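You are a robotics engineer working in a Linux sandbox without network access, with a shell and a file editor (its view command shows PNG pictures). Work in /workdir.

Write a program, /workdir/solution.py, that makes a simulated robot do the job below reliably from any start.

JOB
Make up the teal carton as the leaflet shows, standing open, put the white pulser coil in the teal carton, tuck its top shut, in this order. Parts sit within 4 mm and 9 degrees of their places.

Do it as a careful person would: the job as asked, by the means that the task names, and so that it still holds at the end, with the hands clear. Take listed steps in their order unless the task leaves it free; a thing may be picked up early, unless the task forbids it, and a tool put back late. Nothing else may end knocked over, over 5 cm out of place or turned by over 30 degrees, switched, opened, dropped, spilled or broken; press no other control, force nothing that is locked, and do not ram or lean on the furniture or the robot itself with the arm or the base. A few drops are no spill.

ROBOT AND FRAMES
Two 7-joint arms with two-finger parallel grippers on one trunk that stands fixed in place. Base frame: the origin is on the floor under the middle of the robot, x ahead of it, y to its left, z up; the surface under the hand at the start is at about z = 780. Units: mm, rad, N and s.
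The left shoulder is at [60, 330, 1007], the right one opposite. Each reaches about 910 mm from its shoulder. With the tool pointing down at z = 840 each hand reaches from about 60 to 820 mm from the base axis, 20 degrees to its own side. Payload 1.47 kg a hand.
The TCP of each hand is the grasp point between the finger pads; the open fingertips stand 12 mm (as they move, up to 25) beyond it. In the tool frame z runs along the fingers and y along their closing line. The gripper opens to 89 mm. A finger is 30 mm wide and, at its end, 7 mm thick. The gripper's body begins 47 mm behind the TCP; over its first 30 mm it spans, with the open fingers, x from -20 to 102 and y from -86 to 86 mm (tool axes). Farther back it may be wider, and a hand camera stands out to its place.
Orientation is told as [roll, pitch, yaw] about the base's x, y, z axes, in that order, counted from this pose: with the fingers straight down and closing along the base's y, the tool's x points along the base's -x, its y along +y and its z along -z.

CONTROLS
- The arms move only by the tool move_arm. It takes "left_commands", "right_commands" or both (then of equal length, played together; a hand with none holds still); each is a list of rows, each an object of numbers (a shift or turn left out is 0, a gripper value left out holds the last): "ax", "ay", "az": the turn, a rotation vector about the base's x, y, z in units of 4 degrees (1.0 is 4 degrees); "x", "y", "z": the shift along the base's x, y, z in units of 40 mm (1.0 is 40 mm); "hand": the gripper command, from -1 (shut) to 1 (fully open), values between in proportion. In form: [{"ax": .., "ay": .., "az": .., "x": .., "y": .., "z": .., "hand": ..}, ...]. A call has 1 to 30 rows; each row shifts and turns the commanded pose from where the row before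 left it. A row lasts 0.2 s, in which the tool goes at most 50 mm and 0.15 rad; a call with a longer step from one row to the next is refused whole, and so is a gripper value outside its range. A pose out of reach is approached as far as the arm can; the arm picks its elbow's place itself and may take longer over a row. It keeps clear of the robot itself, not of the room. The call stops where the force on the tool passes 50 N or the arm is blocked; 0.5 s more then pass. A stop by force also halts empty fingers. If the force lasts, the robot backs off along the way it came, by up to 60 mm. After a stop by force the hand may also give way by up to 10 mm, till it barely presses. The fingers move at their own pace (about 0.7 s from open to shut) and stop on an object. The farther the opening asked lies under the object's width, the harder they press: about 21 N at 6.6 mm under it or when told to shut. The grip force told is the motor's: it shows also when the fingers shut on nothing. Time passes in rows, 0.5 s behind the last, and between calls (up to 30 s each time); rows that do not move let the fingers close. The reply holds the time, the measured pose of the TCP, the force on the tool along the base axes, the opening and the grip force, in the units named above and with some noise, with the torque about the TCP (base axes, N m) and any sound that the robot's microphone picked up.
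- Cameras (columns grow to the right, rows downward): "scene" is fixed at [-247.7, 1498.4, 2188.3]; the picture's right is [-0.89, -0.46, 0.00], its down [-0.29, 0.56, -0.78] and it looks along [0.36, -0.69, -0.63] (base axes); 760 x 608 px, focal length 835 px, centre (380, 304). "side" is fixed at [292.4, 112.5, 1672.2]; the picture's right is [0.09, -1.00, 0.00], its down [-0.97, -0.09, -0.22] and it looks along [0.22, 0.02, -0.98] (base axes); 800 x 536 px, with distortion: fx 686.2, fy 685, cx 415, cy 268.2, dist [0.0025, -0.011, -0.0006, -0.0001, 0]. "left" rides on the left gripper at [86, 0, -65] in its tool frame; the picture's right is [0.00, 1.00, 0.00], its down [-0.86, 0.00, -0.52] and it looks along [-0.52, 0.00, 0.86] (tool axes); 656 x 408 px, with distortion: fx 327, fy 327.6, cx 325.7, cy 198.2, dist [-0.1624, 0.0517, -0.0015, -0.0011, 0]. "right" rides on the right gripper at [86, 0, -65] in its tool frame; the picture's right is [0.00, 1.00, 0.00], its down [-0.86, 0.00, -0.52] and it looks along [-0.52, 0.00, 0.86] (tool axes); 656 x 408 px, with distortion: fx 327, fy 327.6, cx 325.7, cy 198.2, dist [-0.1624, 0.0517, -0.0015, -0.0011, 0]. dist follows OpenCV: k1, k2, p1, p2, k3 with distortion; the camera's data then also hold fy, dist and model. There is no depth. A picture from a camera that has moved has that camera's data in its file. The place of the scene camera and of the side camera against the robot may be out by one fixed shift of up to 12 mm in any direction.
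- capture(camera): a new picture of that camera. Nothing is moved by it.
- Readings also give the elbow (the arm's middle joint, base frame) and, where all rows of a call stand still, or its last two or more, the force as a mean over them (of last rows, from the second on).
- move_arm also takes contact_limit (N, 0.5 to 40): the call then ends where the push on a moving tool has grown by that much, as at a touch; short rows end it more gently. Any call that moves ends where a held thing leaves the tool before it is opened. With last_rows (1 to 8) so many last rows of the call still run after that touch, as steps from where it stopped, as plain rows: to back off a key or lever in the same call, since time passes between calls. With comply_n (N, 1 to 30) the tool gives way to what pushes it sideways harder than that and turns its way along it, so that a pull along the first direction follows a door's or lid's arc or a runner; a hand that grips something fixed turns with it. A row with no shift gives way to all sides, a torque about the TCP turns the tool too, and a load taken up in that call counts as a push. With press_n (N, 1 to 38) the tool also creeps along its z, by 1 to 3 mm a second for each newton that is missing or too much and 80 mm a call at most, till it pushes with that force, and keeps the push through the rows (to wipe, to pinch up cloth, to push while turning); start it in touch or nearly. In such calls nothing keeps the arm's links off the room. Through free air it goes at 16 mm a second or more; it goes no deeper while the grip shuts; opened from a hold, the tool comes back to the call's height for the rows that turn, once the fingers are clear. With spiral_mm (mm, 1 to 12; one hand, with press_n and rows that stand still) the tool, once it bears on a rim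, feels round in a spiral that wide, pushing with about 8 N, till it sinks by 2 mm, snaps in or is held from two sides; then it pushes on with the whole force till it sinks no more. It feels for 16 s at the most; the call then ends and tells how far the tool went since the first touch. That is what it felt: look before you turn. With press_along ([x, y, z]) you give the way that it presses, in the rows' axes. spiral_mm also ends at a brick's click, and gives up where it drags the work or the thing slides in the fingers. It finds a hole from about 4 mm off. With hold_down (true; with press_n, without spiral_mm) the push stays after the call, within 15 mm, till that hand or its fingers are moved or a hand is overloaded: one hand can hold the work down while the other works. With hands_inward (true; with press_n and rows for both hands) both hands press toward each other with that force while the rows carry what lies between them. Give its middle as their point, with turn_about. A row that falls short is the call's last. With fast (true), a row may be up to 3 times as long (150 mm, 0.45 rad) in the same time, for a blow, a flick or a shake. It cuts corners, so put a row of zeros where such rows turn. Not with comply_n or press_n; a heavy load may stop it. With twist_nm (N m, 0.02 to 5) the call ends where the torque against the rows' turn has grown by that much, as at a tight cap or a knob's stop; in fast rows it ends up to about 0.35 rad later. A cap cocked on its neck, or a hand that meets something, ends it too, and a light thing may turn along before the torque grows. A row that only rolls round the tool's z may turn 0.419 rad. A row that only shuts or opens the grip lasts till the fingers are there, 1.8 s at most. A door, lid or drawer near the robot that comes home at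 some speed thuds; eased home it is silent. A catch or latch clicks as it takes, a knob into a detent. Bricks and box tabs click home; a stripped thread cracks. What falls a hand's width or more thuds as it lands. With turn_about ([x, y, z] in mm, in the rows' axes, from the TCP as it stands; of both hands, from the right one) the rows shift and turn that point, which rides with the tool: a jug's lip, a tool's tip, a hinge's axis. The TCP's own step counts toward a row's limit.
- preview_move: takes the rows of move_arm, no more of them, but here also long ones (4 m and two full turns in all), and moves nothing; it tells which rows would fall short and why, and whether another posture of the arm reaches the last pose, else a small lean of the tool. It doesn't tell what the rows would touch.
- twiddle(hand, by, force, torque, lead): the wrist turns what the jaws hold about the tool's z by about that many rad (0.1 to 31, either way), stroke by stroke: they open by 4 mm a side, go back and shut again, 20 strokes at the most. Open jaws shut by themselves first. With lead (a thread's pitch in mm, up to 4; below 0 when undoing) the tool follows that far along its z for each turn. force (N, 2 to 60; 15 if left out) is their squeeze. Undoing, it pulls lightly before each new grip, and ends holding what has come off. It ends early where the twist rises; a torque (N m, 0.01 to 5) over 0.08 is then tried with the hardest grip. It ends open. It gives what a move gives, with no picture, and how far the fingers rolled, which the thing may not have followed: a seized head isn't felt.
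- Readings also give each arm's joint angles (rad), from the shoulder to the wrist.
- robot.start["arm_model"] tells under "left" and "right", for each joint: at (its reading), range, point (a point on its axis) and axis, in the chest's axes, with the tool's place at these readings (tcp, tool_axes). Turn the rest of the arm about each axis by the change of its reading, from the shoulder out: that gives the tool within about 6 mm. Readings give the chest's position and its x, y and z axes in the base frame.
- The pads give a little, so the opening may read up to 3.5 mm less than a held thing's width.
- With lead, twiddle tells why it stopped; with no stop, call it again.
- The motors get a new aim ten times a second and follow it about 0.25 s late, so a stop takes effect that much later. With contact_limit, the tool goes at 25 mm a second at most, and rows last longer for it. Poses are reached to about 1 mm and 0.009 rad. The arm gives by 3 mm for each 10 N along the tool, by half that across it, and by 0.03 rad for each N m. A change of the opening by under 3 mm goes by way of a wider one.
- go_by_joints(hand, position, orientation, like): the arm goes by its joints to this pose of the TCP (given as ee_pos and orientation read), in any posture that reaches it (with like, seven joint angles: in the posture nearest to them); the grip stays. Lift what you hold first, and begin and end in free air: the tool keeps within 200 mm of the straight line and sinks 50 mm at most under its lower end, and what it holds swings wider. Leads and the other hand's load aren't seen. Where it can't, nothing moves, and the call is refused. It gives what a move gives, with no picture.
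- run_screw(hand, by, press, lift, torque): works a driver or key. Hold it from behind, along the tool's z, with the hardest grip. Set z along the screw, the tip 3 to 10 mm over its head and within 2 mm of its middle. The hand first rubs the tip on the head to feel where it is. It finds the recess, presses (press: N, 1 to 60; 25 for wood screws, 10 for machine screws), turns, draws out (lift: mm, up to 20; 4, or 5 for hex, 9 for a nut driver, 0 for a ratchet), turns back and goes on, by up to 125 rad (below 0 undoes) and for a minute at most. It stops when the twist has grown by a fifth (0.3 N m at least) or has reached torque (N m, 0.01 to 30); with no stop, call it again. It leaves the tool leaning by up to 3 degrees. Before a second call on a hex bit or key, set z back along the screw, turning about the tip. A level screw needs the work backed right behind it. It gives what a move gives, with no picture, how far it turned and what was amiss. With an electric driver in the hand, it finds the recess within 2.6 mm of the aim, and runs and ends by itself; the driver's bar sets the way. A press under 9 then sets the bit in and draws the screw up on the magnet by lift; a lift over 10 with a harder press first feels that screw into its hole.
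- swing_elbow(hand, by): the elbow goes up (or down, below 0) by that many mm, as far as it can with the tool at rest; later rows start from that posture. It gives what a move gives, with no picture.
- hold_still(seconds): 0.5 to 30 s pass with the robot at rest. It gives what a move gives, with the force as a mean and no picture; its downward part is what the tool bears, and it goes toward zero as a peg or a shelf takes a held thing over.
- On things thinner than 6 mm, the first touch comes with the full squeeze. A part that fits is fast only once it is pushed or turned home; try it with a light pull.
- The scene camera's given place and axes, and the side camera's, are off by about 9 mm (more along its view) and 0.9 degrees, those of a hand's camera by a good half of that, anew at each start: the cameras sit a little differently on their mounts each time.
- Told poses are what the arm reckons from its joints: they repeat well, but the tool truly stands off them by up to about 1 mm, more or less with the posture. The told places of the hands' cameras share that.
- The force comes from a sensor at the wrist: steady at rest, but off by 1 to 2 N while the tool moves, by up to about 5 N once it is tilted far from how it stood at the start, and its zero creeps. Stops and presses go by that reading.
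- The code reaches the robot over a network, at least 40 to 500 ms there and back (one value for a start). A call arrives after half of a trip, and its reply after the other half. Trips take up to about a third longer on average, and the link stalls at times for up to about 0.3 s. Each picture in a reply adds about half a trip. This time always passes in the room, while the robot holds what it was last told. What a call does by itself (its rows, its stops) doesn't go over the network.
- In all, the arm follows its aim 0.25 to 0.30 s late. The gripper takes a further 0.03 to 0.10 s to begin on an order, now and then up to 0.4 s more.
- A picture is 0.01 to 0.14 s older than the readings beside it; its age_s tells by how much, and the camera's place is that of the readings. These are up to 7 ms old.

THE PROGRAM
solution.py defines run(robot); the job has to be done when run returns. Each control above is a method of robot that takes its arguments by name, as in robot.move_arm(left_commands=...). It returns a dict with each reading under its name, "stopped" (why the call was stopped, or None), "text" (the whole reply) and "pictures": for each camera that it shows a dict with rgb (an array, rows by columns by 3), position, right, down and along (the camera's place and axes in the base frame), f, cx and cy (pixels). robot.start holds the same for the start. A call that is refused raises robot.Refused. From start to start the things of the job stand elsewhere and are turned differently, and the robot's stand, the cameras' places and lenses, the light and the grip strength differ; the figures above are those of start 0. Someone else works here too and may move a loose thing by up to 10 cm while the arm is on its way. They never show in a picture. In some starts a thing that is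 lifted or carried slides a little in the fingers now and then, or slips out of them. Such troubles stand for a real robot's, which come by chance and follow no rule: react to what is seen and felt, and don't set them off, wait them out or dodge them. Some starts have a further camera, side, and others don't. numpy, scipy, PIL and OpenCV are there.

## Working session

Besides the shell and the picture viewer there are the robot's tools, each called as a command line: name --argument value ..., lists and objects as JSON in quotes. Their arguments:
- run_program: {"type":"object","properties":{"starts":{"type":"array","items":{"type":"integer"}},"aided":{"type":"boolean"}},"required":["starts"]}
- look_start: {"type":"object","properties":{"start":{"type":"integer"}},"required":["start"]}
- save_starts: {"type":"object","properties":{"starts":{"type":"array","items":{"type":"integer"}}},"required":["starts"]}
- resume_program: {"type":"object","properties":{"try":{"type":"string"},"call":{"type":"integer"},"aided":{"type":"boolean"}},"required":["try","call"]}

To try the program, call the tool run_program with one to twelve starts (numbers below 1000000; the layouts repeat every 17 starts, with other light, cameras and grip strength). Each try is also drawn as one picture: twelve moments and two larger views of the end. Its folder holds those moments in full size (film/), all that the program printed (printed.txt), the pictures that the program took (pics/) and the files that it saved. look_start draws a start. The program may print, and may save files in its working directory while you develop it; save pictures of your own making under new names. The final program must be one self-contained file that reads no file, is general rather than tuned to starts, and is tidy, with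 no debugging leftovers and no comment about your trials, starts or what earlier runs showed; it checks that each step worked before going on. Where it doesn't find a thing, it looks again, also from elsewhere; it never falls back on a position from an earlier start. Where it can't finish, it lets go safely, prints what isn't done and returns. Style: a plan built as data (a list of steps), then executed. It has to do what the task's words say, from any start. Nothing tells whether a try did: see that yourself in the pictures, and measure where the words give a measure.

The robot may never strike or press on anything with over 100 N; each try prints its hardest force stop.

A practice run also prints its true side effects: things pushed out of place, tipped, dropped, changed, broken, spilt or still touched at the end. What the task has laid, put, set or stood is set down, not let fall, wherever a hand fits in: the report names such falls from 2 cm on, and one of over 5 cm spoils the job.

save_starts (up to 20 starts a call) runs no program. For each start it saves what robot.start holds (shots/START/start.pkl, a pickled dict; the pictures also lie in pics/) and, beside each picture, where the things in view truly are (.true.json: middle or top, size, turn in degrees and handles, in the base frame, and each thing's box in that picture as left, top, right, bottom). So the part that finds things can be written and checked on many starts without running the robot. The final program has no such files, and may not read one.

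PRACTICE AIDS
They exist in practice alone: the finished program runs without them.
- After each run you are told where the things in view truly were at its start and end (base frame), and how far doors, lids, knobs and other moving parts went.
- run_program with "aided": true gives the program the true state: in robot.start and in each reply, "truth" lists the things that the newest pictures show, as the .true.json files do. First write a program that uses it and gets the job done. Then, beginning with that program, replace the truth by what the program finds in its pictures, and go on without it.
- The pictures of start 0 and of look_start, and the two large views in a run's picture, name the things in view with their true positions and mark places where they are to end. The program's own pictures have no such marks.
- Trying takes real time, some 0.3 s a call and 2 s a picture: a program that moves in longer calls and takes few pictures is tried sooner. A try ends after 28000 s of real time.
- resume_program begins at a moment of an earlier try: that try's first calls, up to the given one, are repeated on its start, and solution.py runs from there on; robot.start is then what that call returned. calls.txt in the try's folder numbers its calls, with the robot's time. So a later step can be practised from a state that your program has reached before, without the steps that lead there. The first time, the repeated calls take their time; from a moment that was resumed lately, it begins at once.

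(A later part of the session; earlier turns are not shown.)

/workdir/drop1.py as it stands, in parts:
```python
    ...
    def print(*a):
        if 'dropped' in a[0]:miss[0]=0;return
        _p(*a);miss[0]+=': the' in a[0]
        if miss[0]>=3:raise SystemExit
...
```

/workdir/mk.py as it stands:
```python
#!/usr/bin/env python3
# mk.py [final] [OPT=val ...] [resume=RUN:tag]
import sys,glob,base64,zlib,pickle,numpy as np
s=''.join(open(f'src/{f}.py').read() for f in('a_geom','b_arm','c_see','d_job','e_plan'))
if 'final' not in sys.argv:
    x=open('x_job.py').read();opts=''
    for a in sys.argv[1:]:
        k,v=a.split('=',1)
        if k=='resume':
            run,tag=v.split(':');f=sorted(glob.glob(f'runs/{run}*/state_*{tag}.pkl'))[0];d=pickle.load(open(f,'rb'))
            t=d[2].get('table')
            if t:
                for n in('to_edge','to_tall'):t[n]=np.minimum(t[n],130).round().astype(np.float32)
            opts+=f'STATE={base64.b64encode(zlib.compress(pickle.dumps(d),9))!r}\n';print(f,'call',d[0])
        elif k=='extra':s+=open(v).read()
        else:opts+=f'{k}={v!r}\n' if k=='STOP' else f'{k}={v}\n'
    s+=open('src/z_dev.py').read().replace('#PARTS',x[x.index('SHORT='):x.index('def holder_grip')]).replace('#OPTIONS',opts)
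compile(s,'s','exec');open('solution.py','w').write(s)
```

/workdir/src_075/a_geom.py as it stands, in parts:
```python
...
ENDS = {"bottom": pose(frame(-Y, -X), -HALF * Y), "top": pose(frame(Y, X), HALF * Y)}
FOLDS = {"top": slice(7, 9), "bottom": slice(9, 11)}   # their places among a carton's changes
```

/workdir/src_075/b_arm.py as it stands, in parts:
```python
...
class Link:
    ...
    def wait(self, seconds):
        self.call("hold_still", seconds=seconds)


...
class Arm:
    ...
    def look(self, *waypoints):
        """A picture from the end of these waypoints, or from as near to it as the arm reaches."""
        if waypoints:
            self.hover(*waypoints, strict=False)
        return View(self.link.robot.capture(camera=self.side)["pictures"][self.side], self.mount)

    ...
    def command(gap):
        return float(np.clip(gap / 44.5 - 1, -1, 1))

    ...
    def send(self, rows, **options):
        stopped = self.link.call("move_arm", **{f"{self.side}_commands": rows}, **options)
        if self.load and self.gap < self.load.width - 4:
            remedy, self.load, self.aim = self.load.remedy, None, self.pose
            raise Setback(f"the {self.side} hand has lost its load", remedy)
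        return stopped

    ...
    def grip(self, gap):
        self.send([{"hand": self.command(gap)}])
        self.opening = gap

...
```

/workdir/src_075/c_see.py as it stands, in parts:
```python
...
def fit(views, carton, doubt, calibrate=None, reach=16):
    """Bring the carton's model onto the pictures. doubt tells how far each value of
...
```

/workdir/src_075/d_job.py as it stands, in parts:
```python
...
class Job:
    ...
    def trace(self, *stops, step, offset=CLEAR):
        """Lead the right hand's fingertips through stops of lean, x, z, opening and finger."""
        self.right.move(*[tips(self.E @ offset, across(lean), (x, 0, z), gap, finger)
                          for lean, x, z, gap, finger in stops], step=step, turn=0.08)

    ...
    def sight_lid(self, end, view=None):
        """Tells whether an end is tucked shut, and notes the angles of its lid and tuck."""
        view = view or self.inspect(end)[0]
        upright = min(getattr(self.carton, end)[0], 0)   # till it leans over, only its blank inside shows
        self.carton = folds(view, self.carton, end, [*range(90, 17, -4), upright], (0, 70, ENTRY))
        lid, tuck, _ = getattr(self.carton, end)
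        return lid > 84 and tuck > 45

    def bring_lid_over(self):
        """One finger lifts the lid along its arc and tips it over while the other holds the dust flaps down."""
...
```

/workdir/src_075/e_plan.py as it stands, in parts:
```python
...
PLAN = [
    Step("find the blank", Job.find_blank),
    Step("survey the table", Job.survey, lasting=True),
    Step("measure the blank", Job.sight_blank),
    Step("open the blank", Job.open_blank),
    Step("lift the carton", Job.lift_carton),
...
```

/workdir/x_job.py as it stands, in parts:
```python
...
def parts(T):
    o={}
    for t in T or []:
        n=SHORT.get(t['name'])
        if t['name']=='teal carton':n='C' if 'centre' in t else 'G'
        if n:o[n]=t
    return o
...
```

```bash
cd /workdir
cat > probe3.py <<'E'


def hook():
    def exp(job,end):
        arm=job.right
        def st(t):
            o=job.link.reading;a=parts(o.get('truth') or [])
            print(t,round(o['clock'],1),'gap',arm.gap,'F',arm.force,{k:a[k]['now'] for k in('BL','BT','BD1','BD2') if k in a})
        job.sight_lid(end);st('start')
        job.bring_lid_over();st('over');arm.look();st('look')
        doubt = np.r_[1.5, 1, 1, 1, 1, 1, 2, 0, 0, 0, 0];doubt[FOLDS[end]] = 5, 15
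        guess = replace(job.carton, **{end: (65, getattr(job.carton, end)[1], 80)})
        job.carton = fit([arm.look()], guess, doubt, reach=10)[0];job.E = job.carton.K @ ENDS[end]
        job.trace((3, -1.3, 10.8, 29, -1), (3, -1.3, 10.8, 25, -1), (11.5, 23, 5.8, 28.5, 1), step=3);st('V');arm.look();st('look')
        g=arm.opening;row=lambda x:{'hand':arm.command(x)}
        arm.grip(g+5);st('open');job.link.wait(3);st('3s')
        arm.send([row(g-3),row(g+5)]);st('quick 3');arm.look();st('look')
        arm.send([row(g-6),row(g+5)]);st('quick 6');arm.look();st('look')
        arm.grip(g-8);st('hold 8');arm.look();st('look');arm.grip(g+5);st('open');job.link.wait(20);arm.look();st('20s')
        raise SystemExit
    i=[s.name for s in PLAN].index('tuck the bottom shut');PLAN[i]=PLAN[i]._replace(action=exp)
E
./mk.py resume=075_start28:tuckb extra=probe3.py
```

```text
runs/075_start28/state_0079_tuckb.pkl call 79
```

resume_program --try "075_start28" --call 79 --aided true

```text
start 28: the program ran to its end; ended at 186 s after 24 calls; force stops 0; side effects: teal carton is still touched; teal carton  back is still touched; picture: runs/076_start28/film.png
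truly, at the start (base frame, mm): white pulser coil middle [555.0, 56.0, 790.0], turned -36.0 degrees; teal carton top [545.0, 194.0, 819.0], turned 148.0 degrees; back box flap middle [565.0, -194.0, 915.0], turned to -18.0 degrees (shut 90.0, open -18.0); carton leaflet middle [738.0, 54.0, 913.0], turned -88.0 degrees; bottom tuck middle [518.0, 150.0, 796.0], turned to -0.0 degrees (shut 90.0, open 0.0); sealed carton middle [542.0, -233.0, 850.0], turned 0.0 degrees; sealed carton middle [495.0, -233.0, 850.0], turned 0.0 degrees; bottom lid middle [532.0, 174.0, 796.0], turned to -0.0 degrees (shut 90.0, open 0.0); sealed carton middle [588.0, -233.0, 850.0], turned 0.0 degrees; bottom far-side dust flap middle [540.0, 184.0, 799.0], turned to 0.0 degrees (shut 90.0, open 0.0); left box flap middle [456.0, -280.0, 912.0], turned to -18.0 degrees (shut 90.0, open -18.0); sealed carton middle [635.0, -233.0, 850.0], turned 0.0 degrees; bottom label-side dust flap middle [500.0, 208.0, 799.0], turned to -0.0 degrees (shut 90.0, open 0.0); carton panel middle [556.0, 212.0, 800.0], turned to 6.0 degrees (shut 0.0, open 90.0); sealed carton middle [542.0, -280.0, 850.0], turned 0.0 degrees; sealed carton middle [495.0, -280.0, 850.0], turned 0.0 degrees
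truly, at the end (base frame, mm): teal carton middle [543.0, 35.0, 950.0], turned -67.0 degrees; white pulser coil middle [555.0, 56.0, 790.0], turned -36.0 degrees; teal carton top [522.0, 26.0, 970.0], turned -67.0 degrees; carton panel middle [513.0, 47.0, 949.0], turned to 90.2 degrees (shut 0.0, open 90.0); bottom tuck middle [506.0, 20.0, 985.0], turned to 110.2 degrees (shut 90.0, open 0.0); bottom far-side dust flap middle [519.0, 37.0, 972.0], turned to 85.2 degrees (shut 90.0, open 0.0); bottom lid middle [524.0, 28.0, 982.0], turned to 64.0 degrees (shut 90.0, open 0.0); top far-side dust flap middle [512.0, 46.0, 917.0], turned to 0.0 degrees (shut 90.0, open 0.0); carton panel middle [501.0, 17.0, 950.0], turned to 90.1 degrees (shut 0.0, open 90.0); bottom label-side dust flap middle [525.0, 16.0, 970.0], turned to 98.0 degrees (shut 90.0, open 0.0); side panel middle [531.0, 6.0, 950.0], turned to 90.2 degrees (shut 0.0, open 90.0); top lid middle [502.0, 17.0, 905.0], turned to 0.2 degrees (shut 90.0, open 0.0); top label-side dust flap middle [532.0, 5.0, 918.0], turned to -0.0 degrees (shut 90.0, open 0.0); top tuck middle [502.0, 16.0, 878.0], turned to 0.0 degrees (shut 90.0, open 0.0); carton leaflet middle [738.0, 54.0, 913.0], turned -88.0 degrees; back box flap middle [565.0, -194.0, 915.0], turned to -18.0 degrees (shut 90.0, open -18.0)
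truly, parts that move: back box flap turns from 90 (shut) to -18 (open) degrees: -18 at the start, -18 to -18 on the way, -18 at the end; bottom tuck turns from 90 (shut) to 0 (open) degrees: -0 at the start, -0 to 110.2 on the way, 110.2 at the end; bottom lid turns from 90 (shut) to 0 (open) degrees: -0 at the start, -59 to 67.7 on the way, 64 at the end; bottom far-side dust flap turns from 90 (shut) to 0 (open) degrees: 0 at the start, 0 to 99.8 on the way, 85.2 at the end; left box flap turns from 90 (shut) to -18 (open) degrees: -18 at the start, -18 to -18 on the way, -18 at the end; bottom label-side dust flap turns from 90 (shut) to 0 (open) degrees: -0 at the start, -0 to 98 on the way, 98 at the end; carton panel turns from 0 (shut) to 90 (open) degrees: 6 at the start, 6 to 6 on the way, 6 at the end; front box flap turns from 90 (shut) to -18 (open) degrees: -18 at the start, -18 to -18 on the way, -18 at the end
start 136.1 gap 6.7 F [0.  0.2 0.2] {'BL': -29.5, 'BT': 69.3, 'BD1': 55.0, 'BD2': 98.0}
over 150.0 gap 33.6 F [0.  0.4 0. ] {'BL': 65.6, 'BT': 66.0, 'BD1': 85.6, 'BD2': 98.0}
look 150.0 gap 33.6 F [0.  0.4 0. ] {'BL': 65.6, 'BT': 66.0, 'BD1': 85.6, 'BD2': 98.0}
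V 153.1 gap 28.8 F [-0.1  0.   0.1] {'BL': 67.6, 'BT': 90.1, 'BD1': 85.8, 'BD2': 98.0}
look 153.1 gap 28.8 F [-0.1  0.   0.1] {'BL': 67.6, 'BT': 90.1, 'BD1': 85.8, 'BD2': 98.0}
open 154.6 gap 33.6 F [-0.2  0.2  0.2] {'BL': 67.5, 'BT': 90.1, 'BD1': 85.8, 'BD2': 98.0}
3s 158.2 gap 33.6 F [0.3 0.3 0.4] {'BL': 67.1, 'BT': 90.1, 'BD1': 85.7, 'BD2': 98.0}
quick 3 159.8 gap 33.6 F [0.1 0.2 0.5] {'BL': 66.0, 'BT': 97.9, 'BD1': 85.6, 'BD2': 98.0}
look 159.8 gap 33.6 F [0.1 0.2 0.5] {'BL': 66.0, 'BT': 97.9, 'BD1': 85.6, 'BD2': 98.0}
quick 6 161.6 gap 33.6 F [-0.1  0.2  0.3] {'BL': 65.2, 'BT': 105.1, 'BD1': 85.4, 'BD2': 98.0}
look 161.6 gap 33.6 F [-0.1  0.2  0.3] {'BL': 65.2, 'BT': 105.1, 'BD1': 85.4, 'BD2': 98.0}
hold 8 163.1 gap 20.7 F [-0.1  0.3  0.4] {'BL': 64.6, 'BT': 110.2, 'BD1': 85.3, 'BD2': 98.0}
look 163.1 gap 20.7 F [-0.1  0.3  0.4] {'BL': 64.6, 'BT': 110.2, 'BD1': 85.3, 'BD2': 98.0}
open 164.5 gap 33.6 F [-0.1  0.3  0.4] {'BL': 64.6, 'BT': 110.2, 'BD1': 85.3, 'BD2': 98.0}
20s 185.2 gap 33.6 F [-0.1 -0.1  0.3] {'BL': 64.0, 'BT': 110.2, 'BD1': 85.2, 'BD2': 98.0}
79 expb: lid-29(-30)
calls 103 t 185
```

```bash
cd /workdir; ls; wc -l src/*.py
```

```text
crop.py
drop1.py
dv.py
e1.py
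ed.py
exp.py
kin.py
lay.py
lib.py
mk.py
mk.sh
mont.py
mounts.pkl
p1.py
p2.py
p3.py
p4.py
p5.py
p6.py
p7.py
p8.py
p9.py
pics
probe.py
probe2.py
probe3.py
pv.py
reach.py
rp.sh
runs
s1.py
s2.py
s3.py
shots
slip1.py
solution.py
src
src_054
src_060
src_075
start0
t1.py
t10.py
t11.py
t12.py
t13.py
t14.py
t15.py
t16.py
t17.py
t18.py
t19.py
t2.py
t20.py
t21.py
t22.py
t23.py
t24.py
t25.py
t26.py
t27.py
t28.py
t29.py
t3.py
t30.py
t31.py
t32.py
t33.py
t34.py
t35.py
t4.py
t5.py
t6.py
t7.py
t8.py
t9.py
v
vt.py
x_job.py
  127 src/a_geom.py
  163 src/b_arm.py
  455 src/c_see.py
  700 src/d_job.py
   66 src/e_plan.py
  113 src/z_dev.py
 1624 total
```

```bash
cd /workdir; cat src/a_geom.py src/b_arm.py
```

```text
"""Make up a reverse tuck end carton, put the pulser coil in and tuck the top shut.

The left hand opens the flat blank and holds the carton, the right hand works its flaps.

Carton frame: origin in the middle, x toward the front (the panel with the bottom lid),
y toward the top, z toward the side that the left hand comes from.
End frame: origin in the middle of an opening, z out of it, x from the lid's hinge toward
the side where the tuck goes in, y away from the left hand.
Units: mm, degrees and N.
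"""
import re
from collections import Counter, namedtuple
from contextlib import suppress
from dataclasses import dataclass, replace
from itertools import chain, islice, product

import cv2
import numpy as np
from scipy.spatial import ConvexHull
from scipy.spatial.transform import Rotation

TABLE = 780.0            # height of the table
SIDE = 44.0              # the carton is a cube
HALF = SIDE / 2
LID, TUCK, FLAP = 43.0, 13.3, 21.4
CARD = 0.3               # half the thickness of the card
REST = 16.5              # the blank lies this high on its rest
COIL_WIDE = 24.0         # width of the coil's white block
PIN, PIN_TOP = 9.7, 19.0  # its copper pins: how far from the middle, how high
OPEN = 88.8              # widest opening of a gripper
BEVEL = 1.2              # of the fingertips' corners
MOUNT_DOUBT = (3, 3, 8, 0.4, 0.4, 0.4)   # how far a hand camera may sit off its told place
PLAIN, TEAL, NAVY = range(3)             # the inks on the carton
X, Y, Z = np.eye(3)


class Setback(Exception):
    """A step did not work; the plan goes on at the step named as remedy, or tries this one again."""

    def __init__(self, what, remedy=None):
        super().__init__(what)
        self.remedy = remedy


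# ---------------------------------------------------------------- geometry

def unit(v):
    v = np.asarray(v, float)
    return v / np.linalg.norm(v)


def rot(axis, degrees):
    return cv2.Rodrigues(unit(axis) * np.radians(degrees))[0]


def rotvec(R):
    return Rotation.from_matrix(R).as_rotvec()


def pose(R=np.eye(3), p=(0, 0, 0)):
    T = np.eye(4)
    T[:3, :3], T[:3, 3] = R, p
    return T


def frame(z, x):
    z = unit(z)
    x = unit(x - z * (x @ z))
    return np.column_stack([x, np.cross(z, x), z])


def inv(T):
    return pose(T[:3, :3].T, -T[:3, :3].T @ T[:3, 3])


def apply(T, points):
    return np.asarray(points, float) @ T[:3, :3].T + T[:3, 3]


def shift(T, by):
    return pose(T[:3, :3], T[:3, 3] + by)


def nudge(change):
    """The motion given by a shift and a rotation vector in degrees."""
    return pose(cv2.Rodrigues(np.radians(change[3:6]))[0], change[:3])


def about(point, axis, degrees):
    """The motion that turns things about a line."""
    R = rot(axis, degrees)
    return pose(R, point - R @ point)


def heading(v):
    return np.degrees(np.arctan2(v[1], v[0]))


def wrap(angle, period=360.0):
    return (angle + period / 2) % period - period / 2


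def down(yaw):
    """Fingers straight down, the camera on the side that yaw points to."""
    return frame(-Z, rot(Z, yaw) @ X)


def level(K):
    """The frame on the table under a lying carton, with y toward its top."""
    return pose(rot(Z, heading(K[:3, 1]) - 90), [*K[:2, 3], TABLE])


def finger_length(gap):
    """How far the fingertips stand beyond the TCP; the fingers swing on parallel links."""
    return np.sqrt(55.0 ** 2 - (gap / 2 - 9) ** 2) - 30.04


def tips(F, R, point, gap, finger=0):
    """Waypoint with the fingertips at a point of the frame F: their middle (finger 0), or the
    inner edge of the finger on the tool's +y (1) or -y (-1) side."""
    tcp = np.asarray(point, float) - R[:, 2] * finger_length(gap) - R[:, 1] * finger * gap / 2
    return F @ pose(R, tcp), gap


BASE = pose()
ENDS = {"bottom": pose(frame(-Y, -X), -HALF * Y), "top": pose(frame(Y, X), HALF * Y)}
FOLDS = {"top": slice(7, 9), "bottom": slice(9, 11)}   # their places among a carton's changes


# ---------------------------------------------------------------- the arms

class Link:
    """The robot and its newest readings."""

    def __init__(self, robot):
        self.robot = robot
        self.reading = robot.start

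    def call(self, control, **arguments):
        try:
            self.reading = getattr(self.robot, control)(**arguments)
        except self.robot.Refused as refusal:
            raise Setback(f"{control} was refused: {refusal}") from refusal
        return self.reading["stopped"]

    def wait(self, seconds):
        self.call("hold_still", seconds=seconds)


Load = namedtuple("Load", "width remedy")   # what a hand holds, and the step that finds it if it is lost


class Arm:
    """One arm. Waypoints are poses of the TCP, or pairs of a pose and an opening."""
    SHORT = "it fell short"

    def __init__(self, link, side):
        self.link, self.side = link, side
        self.aim = self.pose
        self.opening = self.gap
        self.mount = np.zeros(6)       # how the camera sits off its told place
        self.load = None

    def read(self, name):
        return self.link.reading[f"{self.side}_{name}"]

    @property
    def pose(self):
        turn = Rotation.from_euler("xyz", self.read("orientation")).as_matrix()
        return pose(turn @ down(180), self.read("ee_pos"))

    @property
    def gap(self):
        return self.read("finger_gap")

    @property
    def force(self):
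        return np.array(self.read("contact_force"))

    def look(self, *waypoints):
        """A picture from the end of these waypoints, or from as near to it as the arm reaches."""
        if waypoints:
            self.hover(*waypoints, strict=False)
        return View(self.link.robot.capture(camera=self.side)["pictures"][self.side], self.mount)

    def rows(self, waypoints, step, turn):
        """Rows of move_arm along the waypoints, each with the pose and opening it ends at."""
        rows, T, gap = [], self.aim, self.opening
        for waypoint in waypoints:
            goal, goal_gap = waypoint if isinstance(waypoint, tuple) else (waypoint, gap)
            way, spin = goal[:3, 3] - T[:3, 3], rotvec(goal[:3, :3] @ T[:3, :3].T)
            n = int(np.ceil(max(np.linalg.norm(way) / step, np.linalg.norm(spin) / turn, 1)))
            values = np.r_[way / 40, np.degrees(spin) / 4] / n
            for part in np.arange(1, n + 1) / n:
                row = dict(zip(("x", "y", "z", "ax", "ay", "az"), values.tolist()))
                opening = gap + (goal_gap - gap) * part
                if goal_gap != gap:
                    row["hand"] = self.command(opening)
                there = pose(cv2.Rodrigues(spin * part)[0] @ T[:3, :3], T[:3, 3] + way * part)
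                rows.append((row, there, opening))
            T, gap = goal, goal_gap
        return rows

    @staticmethod
    def command(gap):
        return float(np.clip(gap / 44.5 - 1, -1, 1))

    def attempt(self, *waypoints, step=40, turn=0.13, **options):
        """Go along the waypoints; returns why the arm stopped short, or None."""
        rows = self.rows(waypoints, step, turn)
        while rows:
            batch = rows[:30]
            stopped = self.send([row for row, _, _ in batch], **options)
            if not stopped:
                _, self.aim, self.opening = batch[-1]
                rows = rows[30:]
                if np.linalg.norm((self.pose - self.aim)[:3, 3]) < 6:
                    continue
                stopped = self.SHORT
            self.aim = self.pose
            row = re.search(r"row (\d+)", stopped)
            if "held thing left" not in stopped or not row:
                return stopped
            # The opening shows no loss, so it was only a flap that slipped off a finger.
            rest = rows[min(int(row.group(1)), len(rows)) - 1:]
            rows = self.rows([(T, gap) for _, T, gap in rest], step, turn)
        return None

    def send(self, rows, **options):
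        stopped = self.link.call("move_arm", **{f"{self.side}_commands": rows}, **options)
        if self.load and self.gap < self.load.width - 4:
            remedy, self.load, self.aim = self.load.remedy, None, self.pose
            raise Setback(f"the {self.side} hand has lost its load", remedy)
        return stopped

    def move(self, *waypoints, strict=True, **options):
        """Go along the waypoints; unless strict, as near to them as the arm reaches."""
        stopped = self.attempt(*waypoints, **options)
        if stopped and (strict or stopped != self.SHORT):
            raise Setback(f"the {self.side} arm stopped: {stopped}")

    def hover(self, *waypoints, **options):
        """Move to a place in free air, and count what follows from where the tool truly is."""
        self.move(*waypoints, **options)
        self.aim = self.pose

    def turn_to(self, waypoint, **options):
        """Hover to a waypoint with the fingers down, turning the way that the wrist allows."""
        T = waypoint[0] if isinstance(waypoint, tuple) else waypoint
        now, then = (wrap(heading(F[:3, 0]) - 30) + 30 for F in (self.aim, T))
        between = [pose(down((now + then) / 2), (self.aim + T)[:3, 3] / 2)] if abs(now - then) > 150 else []
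        self.hover(*between, waypoint, **options)

    def rise(self, height, **options):
        if self.aim[2, 3] < height:
            self.hover(shift(self.aim, (height - self.aim[2, 3]) * Z), strict=False, **options)

    def back_off(self, distance, **options):
        self.hover(shift(self.aim, -self.aim[:3, 2] * distance), **options)

    def grip(self, gap):
        self.send([{"hand": self.command(gap)}])
        self.opening = gap

    def seize(self, load, gap):
        """Shut on a thing, and watch from now on that it stays in the fingers."""
        self.grip(gap)
        if abs(self.gap - load.width) > 4:
            raise Setback(f"the {self.side} hand has missed its grip", load.remedy)
        self.load = load

    def release(self, gap):
        self.load = None
        self.grip(gap)

    def lower(self, T):
        """Bring the load down to a pose till it touches; tells whether it got there."""
        self.hover(shift(T, 45 * Z))
        self.attempt(shift(T, 6 * Z), step=5, contact_limit=5)
        self.attempt(shift(T, -6 * Z), step=1, contact_limit=3.5)
        return self.pose[2, 3] < T[2, 3] + 10

    def swing(self, T, posture):
        """Go to a pose high in free air by the joints, in about the posture given."""
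        angles = Rotation.from_matrix(T[:3, :3] @ down(180).T).as_euler("xyz")
        stopped = self.link.call("go_by_joints", hand=self.side, position=T[:3, 3].tolist(),
                                 orientation=angles.tolist(), like=list(posture))
        self.aim = self.pose
        if stopped:
            raise Setback(f"the {self.side} arm stopped: {stopped}")
```

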